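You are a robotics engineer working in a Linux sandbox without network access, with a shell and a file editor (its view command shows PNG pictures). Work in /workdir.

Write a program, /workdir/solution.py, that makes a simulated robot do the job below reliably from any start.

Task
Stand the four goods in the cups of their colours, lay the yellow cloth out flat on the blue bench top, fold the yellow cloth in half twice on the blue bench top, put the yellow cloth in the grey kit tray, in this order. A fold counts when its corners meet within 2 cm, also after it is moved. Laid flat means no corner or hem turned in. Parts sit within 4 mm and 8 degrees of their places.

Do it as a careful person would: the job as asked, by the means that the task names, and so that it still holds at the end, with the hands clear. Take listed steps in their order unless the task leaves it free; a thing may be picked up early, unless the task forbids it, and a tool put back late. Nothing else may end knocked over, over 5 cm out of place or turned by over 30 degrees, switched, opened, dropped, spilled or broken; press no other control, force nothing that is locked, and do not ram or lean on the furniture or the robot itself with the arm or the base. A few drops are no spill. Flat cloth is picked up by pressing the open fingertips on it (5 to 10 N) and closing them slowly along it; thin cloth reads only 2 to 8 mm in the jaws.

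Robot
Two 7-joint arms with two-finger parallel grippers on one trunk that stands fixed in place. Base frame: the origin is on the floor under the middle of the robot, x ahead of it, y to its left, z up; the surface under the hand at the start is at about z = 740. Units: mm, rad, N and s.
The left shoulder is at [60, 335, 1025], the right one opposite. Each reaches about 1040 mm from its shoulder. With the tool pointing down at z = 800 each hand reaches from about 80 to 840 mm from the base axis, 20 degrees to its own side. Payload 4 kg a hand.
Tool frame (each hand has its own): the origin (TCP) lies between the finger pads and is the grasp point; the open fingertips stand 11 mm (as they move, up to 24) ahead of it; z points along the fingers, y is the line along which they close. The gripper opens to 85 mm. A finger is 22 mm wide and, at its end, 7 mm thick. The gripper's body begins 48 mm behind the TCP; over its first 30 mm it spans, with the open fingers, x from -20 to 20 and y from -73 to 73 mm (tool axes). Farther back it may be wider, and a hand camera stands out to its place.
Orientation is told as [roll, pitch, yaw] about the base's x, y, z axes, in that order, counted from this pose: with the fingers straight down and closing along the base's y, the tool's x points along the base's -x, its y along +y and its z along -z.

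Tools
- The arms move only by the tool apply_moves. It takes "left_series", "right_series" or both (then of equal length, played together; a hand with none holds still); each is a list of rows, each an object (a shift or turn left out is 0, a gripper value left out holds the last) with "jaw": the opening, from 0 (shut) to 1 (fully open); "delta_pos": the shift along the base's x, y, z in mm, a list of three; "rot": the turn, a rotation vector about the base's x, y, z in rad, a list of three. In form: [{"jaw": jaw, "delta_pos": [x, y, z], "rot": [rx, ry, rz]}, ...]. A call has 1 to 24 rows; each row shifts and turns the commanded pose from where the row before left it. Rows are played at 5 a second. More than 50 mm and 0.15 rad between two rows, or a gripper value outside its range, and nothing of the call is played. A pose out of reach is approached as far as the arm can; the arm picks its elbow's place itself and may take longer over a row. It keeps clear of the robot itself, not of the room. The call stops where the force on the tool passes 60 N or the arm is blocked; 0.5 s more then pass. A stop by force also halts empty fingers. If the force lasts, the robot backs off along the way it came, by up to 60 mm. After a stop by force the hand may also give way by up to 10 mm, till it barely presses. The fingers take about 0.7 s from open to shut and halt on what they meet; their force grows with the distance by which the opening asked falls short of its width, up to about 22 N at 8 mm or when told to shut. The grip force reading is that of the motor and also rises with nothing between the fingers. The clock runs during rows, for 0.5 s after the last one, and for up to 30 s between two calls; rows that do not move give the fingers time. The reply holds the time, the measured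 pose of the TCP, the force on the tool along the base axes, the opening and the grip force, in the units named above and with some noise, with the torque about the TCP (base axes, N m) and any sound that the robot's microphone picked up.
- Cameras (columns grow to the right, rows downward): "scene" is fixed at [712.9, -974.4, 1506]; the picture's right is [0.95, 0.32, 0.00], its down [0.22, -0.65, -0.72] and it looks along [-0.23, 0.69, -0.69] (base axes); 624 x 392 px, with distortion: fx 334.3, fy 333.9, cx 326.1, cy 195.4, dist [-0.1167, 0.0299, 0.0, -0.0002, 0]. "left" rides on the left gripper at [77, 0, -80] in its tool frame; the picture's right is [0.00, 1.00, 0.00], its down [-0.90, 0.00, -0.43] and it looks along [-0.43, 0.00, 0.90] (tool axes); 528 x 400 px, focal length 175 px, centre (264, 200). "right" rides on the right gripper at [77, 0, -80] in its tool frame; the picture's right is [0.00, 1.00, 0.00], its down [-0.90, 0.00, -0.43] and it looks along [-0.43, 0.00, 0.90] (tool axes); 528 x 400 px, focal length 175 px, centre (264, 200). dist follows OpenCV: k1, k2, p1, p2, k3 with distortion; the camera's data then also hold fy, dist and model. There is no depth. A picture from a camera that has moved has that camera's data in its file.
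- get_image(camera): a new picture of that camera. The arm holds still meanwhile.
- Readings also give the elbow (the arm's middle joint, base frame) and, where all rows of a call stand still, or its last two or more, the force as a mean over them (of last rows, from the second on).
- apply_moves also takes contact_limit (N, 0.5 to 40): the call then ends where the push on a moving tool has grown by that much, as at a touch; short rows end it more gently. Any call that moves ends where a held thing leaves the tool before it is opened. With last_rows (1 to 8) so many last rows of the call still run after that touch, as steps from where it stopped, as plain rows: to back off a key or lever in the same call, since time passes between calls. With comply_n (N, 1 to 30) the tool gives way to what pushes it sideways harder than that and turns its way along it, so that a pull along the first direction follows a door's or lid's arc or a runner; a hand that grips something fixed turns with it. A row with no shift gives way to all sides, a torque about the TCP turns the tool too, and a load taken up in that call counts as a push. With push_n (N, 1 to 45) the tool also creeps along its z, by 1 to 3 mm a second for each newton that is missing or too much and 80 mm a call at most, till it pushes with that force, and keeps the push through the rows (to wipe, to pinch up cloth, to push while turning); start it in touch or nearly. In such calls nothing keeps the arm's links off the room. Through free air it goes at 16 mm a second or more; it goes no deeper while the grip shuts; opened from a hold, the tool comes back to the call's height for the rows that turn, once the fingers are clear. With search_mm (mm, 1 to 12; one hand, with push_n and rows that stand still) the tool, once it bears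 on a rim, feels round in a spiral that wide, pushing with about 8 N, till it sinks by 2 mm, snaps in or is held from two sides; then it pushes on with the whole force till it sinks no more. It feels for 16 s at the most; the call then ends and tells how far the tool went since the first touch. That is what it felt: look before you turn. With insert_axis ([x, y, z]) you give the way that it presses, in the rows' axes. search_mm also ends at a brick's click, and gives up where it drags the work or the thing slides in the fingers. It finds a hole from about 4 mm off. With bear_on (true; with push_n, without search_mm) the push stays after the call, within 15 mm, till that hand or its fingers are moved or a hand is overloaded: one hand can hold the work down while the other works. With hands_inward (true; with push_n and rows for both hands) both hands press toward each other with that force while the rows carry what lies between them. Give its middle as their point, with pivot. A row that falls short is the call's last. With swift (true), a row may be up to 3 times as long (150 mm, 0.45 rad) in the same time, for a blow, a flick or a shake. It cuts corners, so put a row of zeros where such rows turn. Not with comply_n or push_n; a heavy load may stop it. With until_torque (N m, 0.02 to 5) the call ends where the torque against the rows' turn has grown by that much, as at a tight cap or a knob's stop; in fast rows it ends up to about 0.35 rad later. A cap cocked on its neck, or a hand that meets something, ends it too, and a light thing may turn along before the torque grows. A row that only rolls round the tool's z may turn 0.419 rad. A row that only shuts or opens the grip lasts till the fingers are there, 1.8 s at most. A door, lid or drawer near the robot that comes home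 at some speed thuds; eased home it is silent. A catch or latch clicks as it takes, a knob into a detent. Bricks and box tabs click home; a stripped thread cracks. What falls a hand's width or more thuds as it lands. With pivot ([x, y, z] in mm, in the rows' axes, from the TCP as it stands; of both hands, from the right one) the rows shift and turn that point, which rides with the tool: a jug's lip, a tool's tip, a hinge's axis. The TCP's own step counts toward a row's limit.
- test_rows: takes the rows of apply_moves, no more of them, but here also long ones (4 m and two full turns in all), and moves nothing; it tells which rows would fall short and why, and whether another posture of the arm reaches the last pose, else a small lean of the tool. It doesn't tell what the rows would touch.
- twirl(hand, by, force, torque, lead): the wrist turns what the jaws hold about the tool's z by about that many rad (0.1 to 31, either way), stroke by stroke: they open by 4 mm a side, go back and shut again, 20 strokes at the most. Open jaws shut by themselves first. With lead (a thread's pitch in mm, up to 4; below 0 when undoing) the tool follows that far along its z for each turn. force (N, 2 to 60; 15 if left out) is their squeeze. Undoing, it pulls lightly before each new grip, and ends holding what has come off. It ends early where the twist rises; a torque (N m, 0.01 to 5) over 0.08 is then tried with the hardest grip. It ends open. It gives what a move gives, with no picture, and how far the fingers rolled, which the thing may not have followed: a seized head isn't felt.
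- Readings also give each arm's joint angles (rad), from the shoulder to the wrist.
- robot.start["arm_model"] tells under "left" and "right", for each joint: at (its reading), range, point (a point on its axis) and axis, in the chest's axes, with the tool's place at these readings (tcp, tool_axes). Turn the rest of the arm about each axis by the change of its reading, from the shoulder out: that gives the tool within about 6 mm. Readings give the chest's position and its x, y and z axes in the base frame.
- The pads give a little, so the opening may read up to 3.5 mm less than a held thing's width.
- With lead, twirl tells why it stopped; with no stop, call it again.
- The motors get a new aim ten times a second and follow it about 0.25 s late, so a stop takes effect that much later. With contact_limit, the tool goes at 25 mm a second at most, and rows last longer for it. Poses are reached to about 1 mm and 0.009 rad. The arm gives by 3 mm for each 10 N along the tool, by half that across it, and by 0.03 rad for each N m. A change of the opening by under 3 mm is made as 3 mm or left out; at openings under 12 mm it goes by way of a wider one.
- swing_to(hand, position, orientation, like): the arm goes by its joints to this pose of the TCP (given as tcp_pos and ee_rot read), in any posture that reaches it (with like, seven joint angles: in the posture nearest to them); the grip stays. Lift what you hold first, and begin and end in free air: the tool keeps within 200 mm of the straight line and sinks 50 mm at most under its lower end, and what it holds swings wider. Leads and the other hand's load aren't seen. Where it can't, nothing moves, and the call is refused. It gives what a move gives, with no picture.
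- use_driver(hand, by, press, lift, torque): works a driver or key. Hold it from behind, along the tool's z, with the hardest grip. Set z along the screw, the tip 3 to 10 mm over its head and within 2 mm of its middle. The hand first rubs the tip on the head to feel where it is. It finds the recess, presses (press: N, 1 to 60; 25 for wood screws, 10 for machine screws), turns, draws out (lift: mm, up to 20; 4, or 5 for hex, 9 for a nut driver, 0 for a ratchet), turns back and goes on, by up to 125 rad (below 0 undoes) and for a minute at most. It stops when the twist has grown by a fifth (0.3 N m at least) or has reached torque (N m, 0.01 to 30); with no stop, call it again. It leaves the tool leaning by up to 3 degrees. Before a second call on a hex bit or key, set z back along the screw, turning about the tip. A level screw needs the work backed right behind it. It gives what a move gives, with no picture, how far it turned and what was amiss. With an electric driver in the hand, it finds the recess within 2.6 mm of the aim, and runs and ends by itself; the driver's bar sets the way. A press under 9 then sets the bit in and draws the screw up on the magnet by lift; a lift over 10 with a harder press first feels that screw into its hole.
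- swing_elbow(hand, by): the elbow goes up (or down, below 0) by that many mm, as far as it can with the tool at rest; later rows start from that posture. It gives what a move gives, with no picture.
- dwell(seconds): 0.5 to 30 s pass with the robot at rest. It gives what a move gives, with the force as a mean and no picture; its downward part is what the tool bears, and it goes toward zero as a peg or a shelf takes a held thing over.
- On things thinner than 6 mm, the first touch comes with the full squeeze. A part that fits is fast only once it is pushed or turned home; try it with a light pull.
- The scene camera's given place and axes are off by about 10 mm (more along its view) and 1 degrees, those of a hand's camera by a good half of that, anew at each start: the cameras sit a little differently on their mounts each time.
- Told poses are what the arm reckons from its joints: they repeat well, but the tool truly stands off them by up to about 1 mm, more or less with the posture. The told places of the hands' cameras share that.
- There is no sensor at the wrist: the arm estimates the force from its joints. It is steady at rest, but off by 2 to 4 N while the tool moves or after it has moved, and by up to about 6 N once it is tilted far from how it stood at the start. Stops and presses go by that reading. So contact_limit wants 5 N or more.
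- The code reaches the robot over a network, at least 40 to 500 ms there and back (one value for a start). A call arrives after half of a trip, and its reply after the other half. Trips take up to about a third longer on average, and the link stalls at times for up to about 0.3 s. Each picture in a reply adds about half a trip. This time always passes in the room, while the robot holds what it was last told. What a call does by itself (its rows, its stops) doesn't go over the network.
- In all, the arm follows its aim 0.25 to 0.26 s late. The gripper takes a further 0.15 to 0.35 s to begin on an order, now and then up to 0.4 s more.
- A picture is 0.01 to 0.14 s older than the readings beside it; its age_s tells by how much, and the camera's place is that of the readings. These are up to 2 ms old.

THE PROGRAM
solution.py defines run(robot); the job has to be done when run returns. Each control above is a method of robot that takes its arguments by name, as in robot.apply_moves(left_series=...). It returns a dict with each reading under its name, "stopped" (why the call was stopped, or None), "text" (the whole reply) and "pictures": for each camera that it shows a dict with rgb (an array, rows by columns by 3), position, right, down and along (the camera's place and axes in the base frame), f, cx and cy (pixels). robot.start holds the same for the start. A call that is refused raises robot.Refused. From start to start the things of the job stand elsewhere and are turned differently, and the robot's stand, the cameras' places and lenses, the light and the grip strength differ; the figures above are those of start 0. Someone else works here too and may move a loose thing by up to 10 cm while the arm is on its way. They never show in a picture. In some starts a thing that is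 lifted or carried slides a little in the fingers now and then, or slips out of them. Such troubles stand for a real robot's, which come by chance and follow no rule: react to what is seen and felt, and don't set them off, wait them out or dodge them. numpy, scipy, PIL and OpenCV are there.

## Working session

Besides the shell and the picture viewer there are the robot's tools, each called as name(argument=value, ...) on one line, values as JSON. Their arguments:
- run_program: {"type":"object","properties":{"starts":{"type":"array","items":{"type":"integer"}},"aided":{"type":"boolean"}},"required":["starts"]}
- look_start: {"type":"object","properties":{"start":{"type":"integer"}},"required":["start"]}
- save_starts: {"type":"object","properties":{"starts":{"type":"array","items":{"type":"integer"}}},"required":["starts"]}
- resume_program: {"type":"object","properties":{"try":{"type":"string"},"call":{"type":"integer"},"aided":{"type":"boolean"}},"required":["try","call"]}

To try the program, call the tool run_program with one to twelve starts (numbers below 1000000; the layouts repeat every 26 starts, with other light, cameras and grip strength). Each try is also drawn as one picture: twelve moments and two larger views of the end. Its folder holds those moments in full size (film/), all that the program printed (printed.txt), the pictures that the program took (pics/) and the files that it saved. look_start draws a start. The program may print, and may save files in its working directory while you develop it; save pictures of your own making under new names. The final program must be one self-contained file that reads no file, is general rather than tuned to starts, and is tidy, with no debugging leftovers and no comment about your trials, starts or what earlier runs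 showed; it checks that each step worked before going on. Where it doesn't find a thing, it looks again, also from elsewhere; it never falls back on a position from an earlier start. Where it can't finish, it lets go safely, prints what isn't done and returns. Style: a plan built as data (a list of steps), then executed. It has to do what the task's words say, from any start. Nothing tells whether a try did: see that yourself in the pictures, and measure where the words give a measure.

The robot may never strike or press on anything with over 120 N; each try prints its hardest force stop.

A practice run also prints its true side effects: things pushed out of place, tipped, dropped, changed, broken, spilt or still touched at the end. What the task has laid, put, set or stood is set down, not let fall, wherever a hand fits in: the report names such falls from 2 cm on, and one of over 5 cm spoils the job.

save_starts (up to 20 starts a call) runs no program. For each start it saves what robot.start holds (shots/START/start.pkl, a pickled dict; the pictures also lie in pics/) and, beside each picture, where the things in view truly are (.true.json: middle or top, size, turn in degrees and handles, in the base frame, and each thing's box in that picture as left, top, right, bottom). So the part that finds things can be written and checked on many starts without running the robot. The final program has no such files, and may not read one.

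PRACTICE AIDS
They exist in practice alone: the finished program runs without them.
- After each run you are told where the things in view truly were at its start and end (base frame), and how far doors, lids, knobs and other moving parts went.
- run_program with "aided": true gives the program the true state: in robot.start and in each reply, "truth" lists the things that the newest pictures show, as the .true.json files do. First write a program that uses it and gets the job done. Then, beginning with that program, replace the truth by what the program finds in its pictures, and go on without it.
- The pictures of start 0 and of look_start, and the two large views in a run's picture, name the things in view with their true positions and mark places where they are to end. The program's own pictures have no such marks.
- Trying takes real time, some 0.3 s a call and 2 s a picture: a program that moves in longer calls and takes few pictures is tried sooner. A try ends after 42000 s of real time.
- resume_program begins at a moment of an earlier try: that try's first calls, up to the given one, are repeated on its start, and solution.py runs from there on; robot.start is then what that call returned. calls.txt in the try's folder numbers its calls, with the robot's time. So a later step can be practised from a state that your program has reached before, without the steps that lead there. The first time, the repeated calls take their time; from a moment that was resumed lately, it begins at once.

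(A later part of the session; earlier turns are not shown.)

```bash
cd /workdir; wc -l src/*.py; ls exp dev | head -120
```

```text
    65 src/10_head.py
   221 src/20_arms.py
   124 src/30_views.py
   186 src/40_scene.py
   168 src/45_goods_seen.py
   198 src/50_job.py
   106 src/60_goods.py
   166 src/62_goods_plan.py
   229 src/64_goods_move.py
   133 src/70_cloth_seen.py
   283 src/72_cloth_hands.py
   157 src/73_smooth.py
   179 src/74_spread.py
   124 src/76_fold.py
    43 src/90_plan.py
  2382 total
dev:
base0.py
build.sh
cal0.py
cal1.py
col0.py
crop.py
cstat.py
e_pic.pkl
e_tcp.pkl
fix005.pkl
folds.py
hook.py
ik.pkl
ik2.py
ikdata.py
ikfit.py
layouts.pkl
lib.py
lim.py
mkstate.py
mock.py
mont.py
pics.py
pleats.py
prof0.py
res.sh
rs.sh
seq.py
show.py
side.py
story.py
sum.sh
summ.py
t48.py
t49.py
t50.py
t51.py
t52.py
t53.py
t54.py
t55.py
t56.py
t57.py
t58.py
t59.py
t60.py
t61.py
t62.py
t63.py
t64.py
t65.py
t_blunt.py
t_cal.py
t_catch.py
t_comf.py
t_fallen.py
t_flat.py
t_hang.py
t_hang2.py
t_hover.py
t_kind.py
t_loc.py
t_match.py
t_out.py
t_pic.py
t_plan.py
t_pleat.py
t_policy.py
t_prof.py
t_sag.py
t_seat.py
t_slide.py
t_stage.py
t_stroke.py
t_tilt.py
t_tr.py
tile.py
tops.py
tr.py
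var.sh
vd.sh
vp.sh
vs.sh
worst.py
zoom.py

exp:
base.py
d1.py
dbg.py
e1.py
f2.py
m1.py
m2.py
m3.py
m4.py
m5.py
m6.py
pic.py
r0.py
r1.py
r2.py
r3.py
r4.py
r5.py
r6.py
r7.py
r8.py
s1.py
s2.py
state.py
v1.py
v2.py
v3.py
v4.py
v5.py
v6.py
v7.py
var.py
```

```bash
cd /workdir; cat src/76_fold.py
```

```text
# ---------------------------------------------------------------- folding the cloth and stowing it

def plan_fold(job, grips, width, swing, allowance):
    """The lift by grips at both ends of the new crease, or None if the arms cannot make it. The half that comes
    to lie below has the longer way round the bend at the fingers, and gets the allowance for it."""
    length = (CLOTH - grips[0].opening) / 2 + 15
    hold, lay, comfort = best_hold(job, grips, lambda hold: plan_drags(job, hold.span, width, length, (15,), (swing,)))
    debug("comfort", comfort)
    shift = allowance / 2 * across(along(hold.heading))
    hold = Hold({hand: grip._replace(xy=grip.xy + shift) for hand, grip in hold.grips.items()})
    return Lift("fold", hold, lay) if comfort >= 0 else None


def plan_first_fold(job):
    """Swung round at the end, the cloth lies right for both hands at the next fold."""
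    sides = np.roll(job.cloth.frame, -1, 0) - job.cloth.frame
    grips = side_grips(job.cloth, int(abs(sides[0, 1]) > abs(sides[1, 1])), 0.5, 12.0, min(VAR["w1"] + 20 * job.missed_folds, 78.0))
    return next(filter(None, (plan_fold(job, grips, CLOTH, swing, VAR["allow1"]) for swing in (VAR["swing"], 0.0))), None)


def plan_second_fold(job):
    """At the open side the fingertips stand level and well inside the edges, so that they hold both layers;
    the hand at the first crease leans out of the way."""
    grips = []
    for way, inset, splay, delay in ((-job.crease, 25.0, 0.0, VAR["lead"]), (job.crease, 17.0, 0.33, 0)):
        point, inward = job.cloth.side_point(job.cloth.side_toward(way))
        grips.append(Grip(point + inset * inward, heading(inward), VAR["w2"], splay=splay, delay=delay))
    return plan_fold(job, grips, CLOTH / 2, 0.0, VAR["allow2"])


def has_size(outline, length, width):
    sides = np.sort(outline.sides)
    debug("size?", outline.spread, outline.sides, outline.corner_gaps, outline.raggedness)
    return np.abs(sides - [width, width, length, length]).max() < 25


def fold(job, lift, push, flop, length, width):
    """Lift the cloth so that it hangs in two equal halves, lay it down like that, and check its new size.
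    The fingers leave a ridge along the crease, unless they flop it over as they open."""
    if not lift:
        raise Trouble("the cloth lies out of reach")
    _, hold, lay = lift
    debug_hold(hold, lay)
    if not pinch(job, hold, push):
        job.missed_folds += 1
        raise Trouble("the fingers missed the cloth")
    # The fingertips slide a little as they press; any pull between them would draw the inner layer out.
    hold = Hold({hand: grip._replace(xy=job.arms.tip(hand)[:2]) for hand, grip in hold.grips.items()})
    hold.slack = VAR["slack"] * (push > LIGHT_PUSH)
    hang_and_lay(job, hold, lay)
    open_hands(job, {hand: 28 * flop * lay.direction for hand in HANDS}, 50.0 if flop else 30.0)
    job.go({hand: Pose(job.arms.pos(hand) + at(SIDE[hand] * 50 * along(lay.heading), 50.0)) for hand in HANDS})
    job.cloth_place, job.crease = lay.end - 55 * lay.direction, lay.direction
    look_at_cloth(job, "folded")
    if not has_size(job.cloth, length, width):
        raise Trouble("the fold is uneven")


def fold_once(job):
    fold(job, plan_first_fold(job), LIGHT_PUSH, True, CLOTH, CLOTH / 2)


def fold_again(job):
    lift = plan_second_fold(job)
    if not lift:
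        place = np.array([min(job.bench.near + 240, 600), job.cloth.middle[1]])
        slide_cloth(job, place, np.array([0.0, np.copysign(1.0, job.crease[1])]))
        lift = plan_second_fold(job)
    fold(job, lift, VAR["push2"], False, CLOTH / 2, CLOTH / 2 - 12)


def slide_cloth(job, goal, facing_way):
    """Press the open fingertips on the folded cloth, in a line with its crease, and slide it, as it is,
    until its middle is at the goal and its crease faces this way."""
    outline = job.cloth
    angle = wrap(heading(facing_way) - heading(job.crease))
    options = [[reaching(hand, at(xy, BENCH_Z + 7), heading(job.crease) + flip + by, JAW_MAX, level=True)
                for xy, by in ((outline.middle, 0), (goal, angle))] + [hand] for hand in HANDS for flip in (0, np.pi)]
    first, last, hand = max(options, key=lambda option: min(
        roll_room(option[2], option[:2]), 3 * clearance(job, option[:2]), 60 + 10 * SIDE[option[2]]) - 400 * sum(map(slant, option[:2])))
    approach(job, {hand: first})
    job.go({hand: Pose(), "rows": 3}, push_n=5.0)
    job.go({hand: Pose(last.pos + job.arms.pos(hand) - first.pos, last.rot), "step": 15}, push_n=5.0)
    job.go({hand: Pose(job.arms.pos(hand) + 60 * UP)})
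    job.cloth_place = goal
    look_at_cloth(job, "turned")
    job.crease = job.cloth.side_point(job.cloth.side_toward(-along(heading(job.crease) + 0.8 * angle)))[1]


def stow_cloth(job):
    """Slide the folded cloth beside the tray, take it by the ridge along its crease and draw it over the wall into the bay."""
    job.go({"left": PARKED["left"]})
    find_tray(job)
    bay, entry = job.tray.point(CLOTH_BAY, 0), along(job.tray.yaw - np.pi / 2)
    ahead, left = job.tray.local(job.cloth.middle)
    if left < 200 and ahead < -TRAY_HALF[0]:
        slide_cloth(job, job.tray.point(min(ahead, -260.0), 250), job.crease)
    for _ in range(3):
        if job.crease @ entry < 0.99 or norm(job.cloth.middle - bay + 250 * entry) > 25:
            slide_cloth(job, bay - 250 * entry, entry)
    stow_moves(job, bay, entry)


def stow_moves(job, bay, entry):
    tail, ahead = job.cloth.side_point(job.cloth.side_toward(-entry))
    flat, opening = VAR["flat"], VAR["open"]
    hold = Hold({CARRIER: Grip(tail + (flat + opening / 2) * ahead, heading(ahead) + np.pi / 2, opening, -opening / 2 * ahead)})
    debug_hold(hold, Lay([Stop(bay, 0, 0)], entry, False), "stow")
    if not pinch(job, hold, VAR["stow"]):
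        raise Trouble("the fingers missed the cloth")
    debug_look(job, hold, "pinched")
    end, high = flat - CLOTH / 4 + 6, VAR["high"]
    way = [(hold.middle + 12 * entry, 18, 15)]
    way += [(bay + ahead * entry, height, step) for ahead, height, step in ((-135, high, 20), (-75, high, 20), (end - 15, 24, 20), (end, 15, 10))]
    job.go(*({CARRIER: reaching(CARRIER, at(xy, BENCH_Z + height), job.tray.yaw), "step": step} for xy, height, step in way), {})
    debug_look(job, hold, "towed")
    open_hands(job, {CARRIER: 17 * entry}, 30.0)
    job.cloth, whole = trace_cloth(job.look_from(CARRIER, viewpoint(CARRIER, bay, 930.0, facing(CARRIER, bay, 0.5))), TRAY_FLOOR_Z + 5)
    debug_tell(job, "stowed", job.cloth)
    if not job.cloth or job.tray.distance(job.cloth.points).max() > 0:
        raise Trouble("the cloth is not all in the tray")
    job.cloth_place = job.cloth.middle
    if not has_size(job.cloth, CLOTH / 2, CLOTH / 2):
        raise Trouble("the folds have shifted")
```

```bash
cd /workdir; cat src/10_head.py src/72_cloth_hands.py
```

```text
"""Stand four goods in their cups, spread a cloth, fold it twice and lay it in the tray.

Lengths are in mm and angles in rad, in the robot's base frame unless said otherwise.
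The job is the list PLAN at the end of this file; run() works through it.
"""
import contextlib
import itertools
from collections import namedtuple
from functools import cached_property

import cv2
import numpy as np
from scipy.ndimage import gaussian_filter1d, map_coordinates, minimum_filter1d
from scipy.optimize import least_squares
from scipy.spatial.transform import Rotation

HANDS = ("left", "right")
SIDE = {"left": 1.0, "right": -1.0}
UP = np.array([0.0, 0.0, 1.0])
BENCH_Z = 740.0


class Trouble(Exception):
    """A step cannot go on as planned."""


def note(*words):
    """Tell how the job is going."""
    print(*words)


def norm(v):
    return float(np.linalg.norm(v))


def unit(v):
    v = np.asarray(v, float)
    return v / max(norm(v), 1e-9)


def wrap(angle):
    return (angle + np.pi) % (2 * np.pi) - np.pi


def heading(v):
    return float(np.arctan2(v[1], v[0]))


def along(angle):
    return np.array([np.cos(angle), np.sin(angle)])


def across(v):
    """A level vector turned a quarter turn to the left."""
    return np.array([-v[1], v[0]])


def at(xy, z):
    """Level coordinates (one point or many) raised to a height."""
    xy = np.asarray(xy, float)[..., :2]
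    return np.concatenate([xy, np.broadcast_to(np.asarray(z, float)[..., None], xy.shape[:-1] + (1,))], -1)


def turn(rotvec):
    return Rotation.from_rotvec(rotvec).as_matrix()
# ---------------------------------------------------------------- handling the cloth

# The fingers close across the yaw, from the opening, while the hand shifts by the level vector draw.
# The hand leans away from the other one by the splay, and begins to close after so many rows of delay.
Grip = namedtuple("Grip", "xy yaw opening draw splay delay", defaults=(np.zeros(2), 0.0, 0))
# A place on the hands' way: the middle between them, their height, the heading from the right hand to the left one,
# and how many mm a row they go there.
Stop = namedtuple("Stop", "middle height heading step", defaults=(25,))


class Lay(namedtuple("Lay", "stops direction over_edge")):
    """The way on which hanging cloth is laid down, the direction in which it is pulled at the end,
    and whether it is drawn over the bench's edge."""

    @property
    def end(self):
        return self.stops[-1].middle

    @property
    def heading(self):
        return self.stops[-1].heading


STAND_FRONT = 160.0                  # the robot's own stand reaches this far ahead
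LIGHT_PUSH, FIRM_PUSH = 7.0, 20.0    # newtons: the first takes the top layer alone, the second those below it too

PARKED = {"left": Pose(np.array([470.0, 360.0, 950.0]), tool(np.pi), JAW_MAX),
          "right": Pose(np.array([460.0, -450.0, 950.0]), tool(-2.6), JAW_MAX)}
RETREAT = {"left": np.array([-170.0, 10.0, 50.0]), "right": np.array([-100.0, -260.0, 30.0])}


def reaching(hand, tip, yaw, jaw=0.0, splay=np.zeros(2), level=False):
    """The pose with the fingertips at tip, leant from or toward the shoulder as far as the arm requires;
    if level, only in the way that keeps both fingertips at one height."""
    outward = unit((tip - SHOULDER[hand])[:2]) if posture(hand, tip, FINGERS_DOWN).span > 450 else along(np.pi)
    if level:
        outward = along(yaw) * np.copysign(1.0, along(yaw) @ outward)
    poses = []
    for lean in np.arange(0.0, 0.6 if level else 1.2, 0.04):
        rot = tool(yaw, 0.0, splay + lean * outward)
        pose = Pose(tip - rot[:, 2] * fingertip(jaw), rot, jaw)
        arm = posture(hand, pose.pos, rot)
        slack = min(714 - arm.span, arm.span - 290, 200 * (1.88 - arm.bend), 200 * (arm.bend - 0.33))
        if slack > 0:
            return pose
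        poses.append((slack - 20 * lean, pose))
    return max(poses, key=lambda option: option[0])[1]


def slant(pose):
    return float(np.arccos(np.clip(-pose.rot[2, 2], -1, 1)))


def overhead(xy, distance):
    """A pose from which the left hand's camera sees what lies round xy, clear of its own fingers."""
    outward = xy - SHOULDER["left"][:2]
    xy = xy + max(380 - norm(outward), 0) * unit(outward)
    for lean in np.arange(0.0, 0.7, 0.05):
        rot = tool(np.pi, 0.0, lean * unit(outward))
        pose = Pose(at(xy, BENCH_Z) - rot @ np.array([77 - 0.1 * distance, 0, distance - 80]), rot, JAW_MAX)
        if ease("left", pose.pos, rot) > 0:
            break
    return pose


def look_at_cloth(job, label="seen"):
    """Find the whole outline of the cloth, first where it is expected and then along the bench."""
    job.unwind()
    bench, xy, outline = job.bench, job.cloth_place, None
    places = [np.array([(bench.near + bench.far) / 2 - 60, bench.left - y]) for y in (300, 550, 750)]
    for distance in (420, 460, 500, 500, 500, 500):
        xy = np.clip(xy, [300, -200], [720, bench.left - 200])
        job.shift(with_parked({"left": overhead(xy, distance)}))
        outline, whole = trace_cloth(job.look("left"))
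        if whole or not outline and not places:
            break
        xy = outline.middle if outline else places.pop(0)
    if not outline:
        raise Trouble("the cloth was not found")
    job.cloth, job.cloth_place = outline, outline.middle
    debug_tell(job, label, job.cloth)


def cloth_room(job, points):
    """How far points lie inside the part of the bench where the hands can work on the cloth."""
    cups = np.array([job.tray.cup(colour) for colour in CUPS])
    to_cups = np.linalg.norm(points[..., None, :] - cups, axis=-1).min(-1)
    return np.min([(job.bench.margins(points) - [20, 60, 12, 130]).min(-1), job.tray.distance(points) - 40, to_cups - 95], 0)


def clearance(job, poses):
    """How far the hands in these poses stay from the tray, the goods and the walls, less a margin."""
    points = job.obstacles()
    return min(min(hand_gap(pose, points[np.linalg.norm(points - pose.pos, axis=1) < 220]), job.wall_gap(pose) - 10) - 8
               for pose in poses)


def plan_landings(job, angles, span, width, length, travels, signs=(1, -1), wish=None):
    """Lays with these headings that have room on the bench, those that are easiest to reach first. They pull the
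    cloth along while lowering it, at first so gently that the bench draws its lower edge back. The function wish
    adds costs for the places where they might end."""
    bench = job.bench
    ends = np.stack(np.meshgrid(np.arange(max(bench.near, 255), bench.far, 10.0), np.arange(-200, 420, 10.0)), -1).reshape(-1, 2)
    border = np.array([(a, b) for a in np.linspace(0, 1, 6) for b in np.linspace(-0.5, 0.5, 5) if a in (0, 1) or abs(b) == 0.5])
    options = []
    for angle, sign, travel in itertools.product(angles, signs, travels):
        line, direction = along(angle), sign * across(along(angle))
        # The cloth's lower edge first touches the bench some way after the start.
        swept = ends[:, None] + (15 - border[:, :1] * (0.9 * travel + 15)) * direction + border[:, 1:] * width * line
        cost = 4 * np.maximum(-cloth_room(job, swept).min(1), 0) + 0.6 * (max(travels) - travel) + 100 * abs(angle - angles[0])
        for hand, (back, most) in itertools.product(HANDS, ((0, 690), (0.8 * travel, 760), (travel, 820))):
            tips = ends - back * direction + SIDE[hand] * span / 2 * line
            distance = np.linalg.norm(tips - SHOULDER[hand][:2], axis=1)
            cost += (0.5 * np.maximum(distance - most, 0) + 0.03 * distance) * (1 if span else 0.3)
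            cost += 0.5 * np.maximum(400 - distance, 0) + 2 * np.maximum(260 - tips[:, 0], 0)
            cost += 4 * np.maximum(138 - bench.margins(tips)[:, 1], 0)
        if wish:
            cost += wish(ends, direction)
        knee = 0.7 * length
        bend = min(1.15 * knee, 0.62 * travel)
        way = [(travel, length + 15, 40), (bend, knee, 25), ((bend + 25) / 2, knee / 2 + 14, 25), (25, 25, 25), (0, 11, 15)]
        stops = [Stop(ends[cost.argmin()] - back * direction, height, angle, step) for back, height, step in way]
        options.append((cost.min(), Lay(stops, direction, False)))
    return [lay for _, lay in sorted(options, key=lambda option: option[0])]


def plan_drags(job, span, width, length, margins, swings=(0.0,)):
    """Lays that lower the cloth in front of the bench and draw it up over the edge, which keeps it taut all the way,
    until it lies a margin inside. Then the left hand swings on round the right one."""
    near, lays = job.bench.near, []
    drop = near - min(50.0, (near - STAND_FRONT) / 2)
    swept = np.array([(x, y) for x in np.linspace(near + 20, near + length + 30, 10) for y in (-width / 2, width / 2)])
    lanes = [y for y in np.arange(0.0, 400, 10) if cloth_room(job, swept + [0, y]).min() > -10]
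    for y, margin, swing in itertools.product(lanes[:7:6], margins, swings):
        way = [(drop, length + 15, 40), (drop, length - 50, 25), (near - 5, 30, 30), (near + length + margin - 15, 16, 20)]
        stops = [Stop(np.array([x, y]), height, np.pi / 2, step) for x, height, step in way]
        pivot = stops[-1].middle + [15, -span / 2]
        stops += [Stop(pivot + span / 2 * along(angle), 11, angle, 20) for angle in np.pi / 2 - np.arange(0, swing + 0.01, 0.2)]
        lays.append(Lay(stops, -across(along(stops[-1].heading)), True))
    return lays


class Hold:
    """Grips for one hand or both, and the poses in which the hands carry the cloth by them."""

    def __init__(self, grips):
        self.grips, self.slack = grips, 0.0
        tips = {hand: grip.xy + grip.draw for hand, grip in grips.items()}
        line = tips["left"] - tips["right"] if len(grips) == 2 else np.zeros(2)
        self.middle, self.span = np.mean(list(tips.values()), 0), norm(line)
        self.heading = np.pi / 2 + wrap(heading(line) - np.pi / 2)

    def poses(self, stop, wider=0.0):
        reach = (self.span + self.slack + wider) / 2 * along(stop.heading)
        return {hand: reaching(hand, at(stop.middle + SIDE[hand] * reach, BENCH_Z + stop.height),
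                               grip.yaw + stop.heading - self.heading, 0.0,
                               -SIDE[hand] * grip.splay * along(stop.heading), level=stop.height < 28)
                for hand, grip in self.grips.items()}

    def leg(self, stop, wider=0.0):
        return {**self.poses(stop, wider), "step": stop.step}

    def open_poses(self, height):
        return {hand: reaching(hand, at(grip.xy, BENCH_Z + height), grip.yaw, grip.opening,
                               -SIDE[hand] * grip.splay * along(self.heading), level=True)
                for hand, grip in self.grips.items()}

    def comfort(self, job, lay):
        """How well the arms can take these grips and make the lay with them; below 0 they cannot."""
        first, taken = lay.stops[0], self.open_poses(5)
        aloft = [self.poses(Stop((self.middle + first.middle) / 2, 150, (self.heading + first.heading) / 2)),
                 self.poses(first._replace(height=200))]
        low = [self.poses(stop) for stop in lay.stops if stop.height <= 30]
        comforts = [ease(hand, pose.pos, pose.rot) for poses in [taken] + low for hand, pose in poses.items()]
        comforts += [3 * clearance(job, poses.values()) for poses in (taken, aloft[1], low[0], low[-1])]
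        comforts += [roll_room(hand, [poses[hand] for poses in [taken] + aloft + low]) for hand in self.grips]
        if len(self.grips) == 2:
            others = [hovering(taken), self.poses(Stop(self.middle, 60, self.heading))]
            comforts += [2 * arm_gap(poses) for poses in [taken, low[0], low[-1]] + aloft + others]
        return min(comforts) + 0.02 * np.minimum(comforts, 150).mean()


def best_hold(job, grips, lays_for):
    """Share two grips out to the hands, or give one to the left, and turn each hand the way that suits it best.
    Returns the hold, the first of its lays that the arms can make, and their comfort."""
    options = []
    for order in itertools.permutations(grips):
        hold = Hold(dict(zip(HANDS, order)))
        if abs(hold.heading - np.pi / 2) > 1.9:
            continue
        turned = [Hold({hand: grip._replace(yaw=grip.yaw + flip) for hand, grip, flip in zip(HANDS, order, flips)})
                  for flips in itertools.product((0, np.pi), repeat=len(grips))]
        for lay in lays_for(hold)[:8]:
            options.append(max(((each, lay, each.comfort(job, lay)) for each in turned), key=lambda option: option[2]))
            if options[-1][2] > 0:
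                break
    return max(options, key=lambda option: (option[2] > 0 and option[1].over_edge, option[2]))


def holding(job):
    return [hand for hand in HANDS if 0.7 < job.arms.opening(hand) < 18]


def hovering(poses):
    """The poses raised over the goods, with the hands a little farther apart."""
    return {hand: pose._replace(pos=pose.pos + [0, 30 * SIDE[hand] * (len(poses) - 1), 145]) for hand, pose in poses.items()}


def with_parked(poses):
    """These poses, and for a hand that has none a place out of the other's way."""
    if arm_gap({**PARKED, **poses}) > 70:
        return {**PARKED, **poses}
    return {**{hand: pose._replace(pos=pose.pos + RETREAT[hand]) for hand, pose in PARKED.items()}, **poses}


def approach(job, poses):
    """Bring the hands from above to just over these poses, and park a hand that has none."""
    job.shift({**with_parked(poses), **hovering(poses)})
    job.go({hand: pose._replace(pos=pose.pos + 40 * UP) for hand, pose in poses.items()},
           {**{hand: pose._replace(pos=pose.pos + 11 * np.sin(slant(pose)) * UP) for hand, pose in poses.items()}, "step": 15})


def pinch(job, hold, push=LIGHT_PUSH):
    """Press the open fingertips on the cloth and close them along it. Returns whether all grips took;
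    if not, the hands let go."""
    arms, grips = job.arms, hold.grips
    approach(job, hold.open_poses(5 + (TRAY_FLOOR_Z - BENCH_Z) * (job.tray.distance(hold.middle) < 0)))
    rows = int(np.ceil(max(grip.opening for grip in grips.values()) / 13))
    shares = [{hand: np.clip((row - grip.delay) / rows, 0, 1) for hand, grip in grips.items()}
              for row in range(rows + 3 + max(grip.delay for grip in grips.values()))]
    if push > LIGHT_PUSH:
        job.go({**{hand: Pose() for hand in grips}, "rows": 2}, push_n=push)
    if arms.move(*({hand: Pose(arms.pos(hand) + share[hand] * at(grip.draw, 0.0), None, (1 - share[hand]) * grip.opening)
                    for hand, grip in grips.items()} for share in shares), push_n=push):
        arms.move({**{hand: Pose(jaw=0.0) for hand in grips}, "rows": 4}, push_n=push)
    debug("pinched", [arms.opening(hand) for hand in grips], [round(arms.tip(hand)[2]) for hand in grips])
    if set(holding(job)) == set(grips):
        return True
    open_hands(job, {hand: -at(grip.draw, 0.0)[:2] for hand, grip in grips.items()}, 50.0)
    return False


def hang_and_lay(job, hold, lay):
    """Lift the cloth until it hangs free, and lay it down."""
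    first = lay.stops[0]
    legs = [hold.leg(Stop(hold.middle, 27, hold.heading), -hold.slack)]
    for share in np.linspace(0, 1, 5)[1:]:
        stop = Stop(hold.middle + share ** 2 * (first.middle - hold.middle), 50 + (first.height - 50) * min(1.5 * share, 1),
                    hold.heading + share * (first.heading - hold.heading), first.step)
        legs.append(hold.leg(stop, (share - 1) * hold.slack))
    job.overhang = lay.over_edge
    for part in (legs + [{"rows": 4}], map(hold.leg, lay.stops[1:])):
        job.go(*part)
        debug_look(job, hold, "hanging")
        if set(holding(job)) != set(hold.grips):
            raise Trouble("the cloth slipped out of the fingers")
    job.overhang = False


def open_hands(job, shifts, opening):
    """Open the fingers while the hands shift by their level vectors, and lift them off."""
    here = {hand: job.arms.pos(hand) for hand in shifts}
    legs = [{hand: Pose(here[hand] + share * at(shift, 0.0), None, share * opening) for hand, shift in shifts.items()}
            for share in (1 / 3, 2 / 3, 1, 1)]
    job.go(*legs, {**{hand: Pose(here[hand] + at(1.3 * shift, 70.0)) for hand, shift in shifts.items()}, "step": 24})


def free_hands(job):
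    """Set down whatever cloth the hands still hold, where the bench is clear, and open them."""
    hands = holding(job)
    empty = [hand for hand in HANDS if hand not in hands]
    if empty:
        job.arms.move({hand: Pose(jaw=45.0) for hand in empty}, {}, {hand: job.rise(hand)[hand] for hand in empty})
    if hands:
        job.arms.move({"left": Pose(), **{hand: PARKED[hand] for hand in empty}})
        hold = Hold({hand: Grip(job.arms.tip(hand)[:2], yaw_of(job.arms.rot(hand)), 0.0, splay=0.15) for hand in hands})
        height = max(job.arms.tip(hands[0])[2] - BENCH_Z, 250.0 * job.overhang)
        if height > 70:
            lay = plan_landings(job, [np.pi / 2], 200, 300, height, [300], [1])[0]
            job.arms.move(*(hold.leg(stop._replace(heading=hold.heading)) for stop in [Stop(hold.middle, height, 0.0)] + lay.stops))
        open_hands(job, {hand: np.zeros(2) for hand in hands}, 45.0)
    job.overhang = False
    job.unwind()
```

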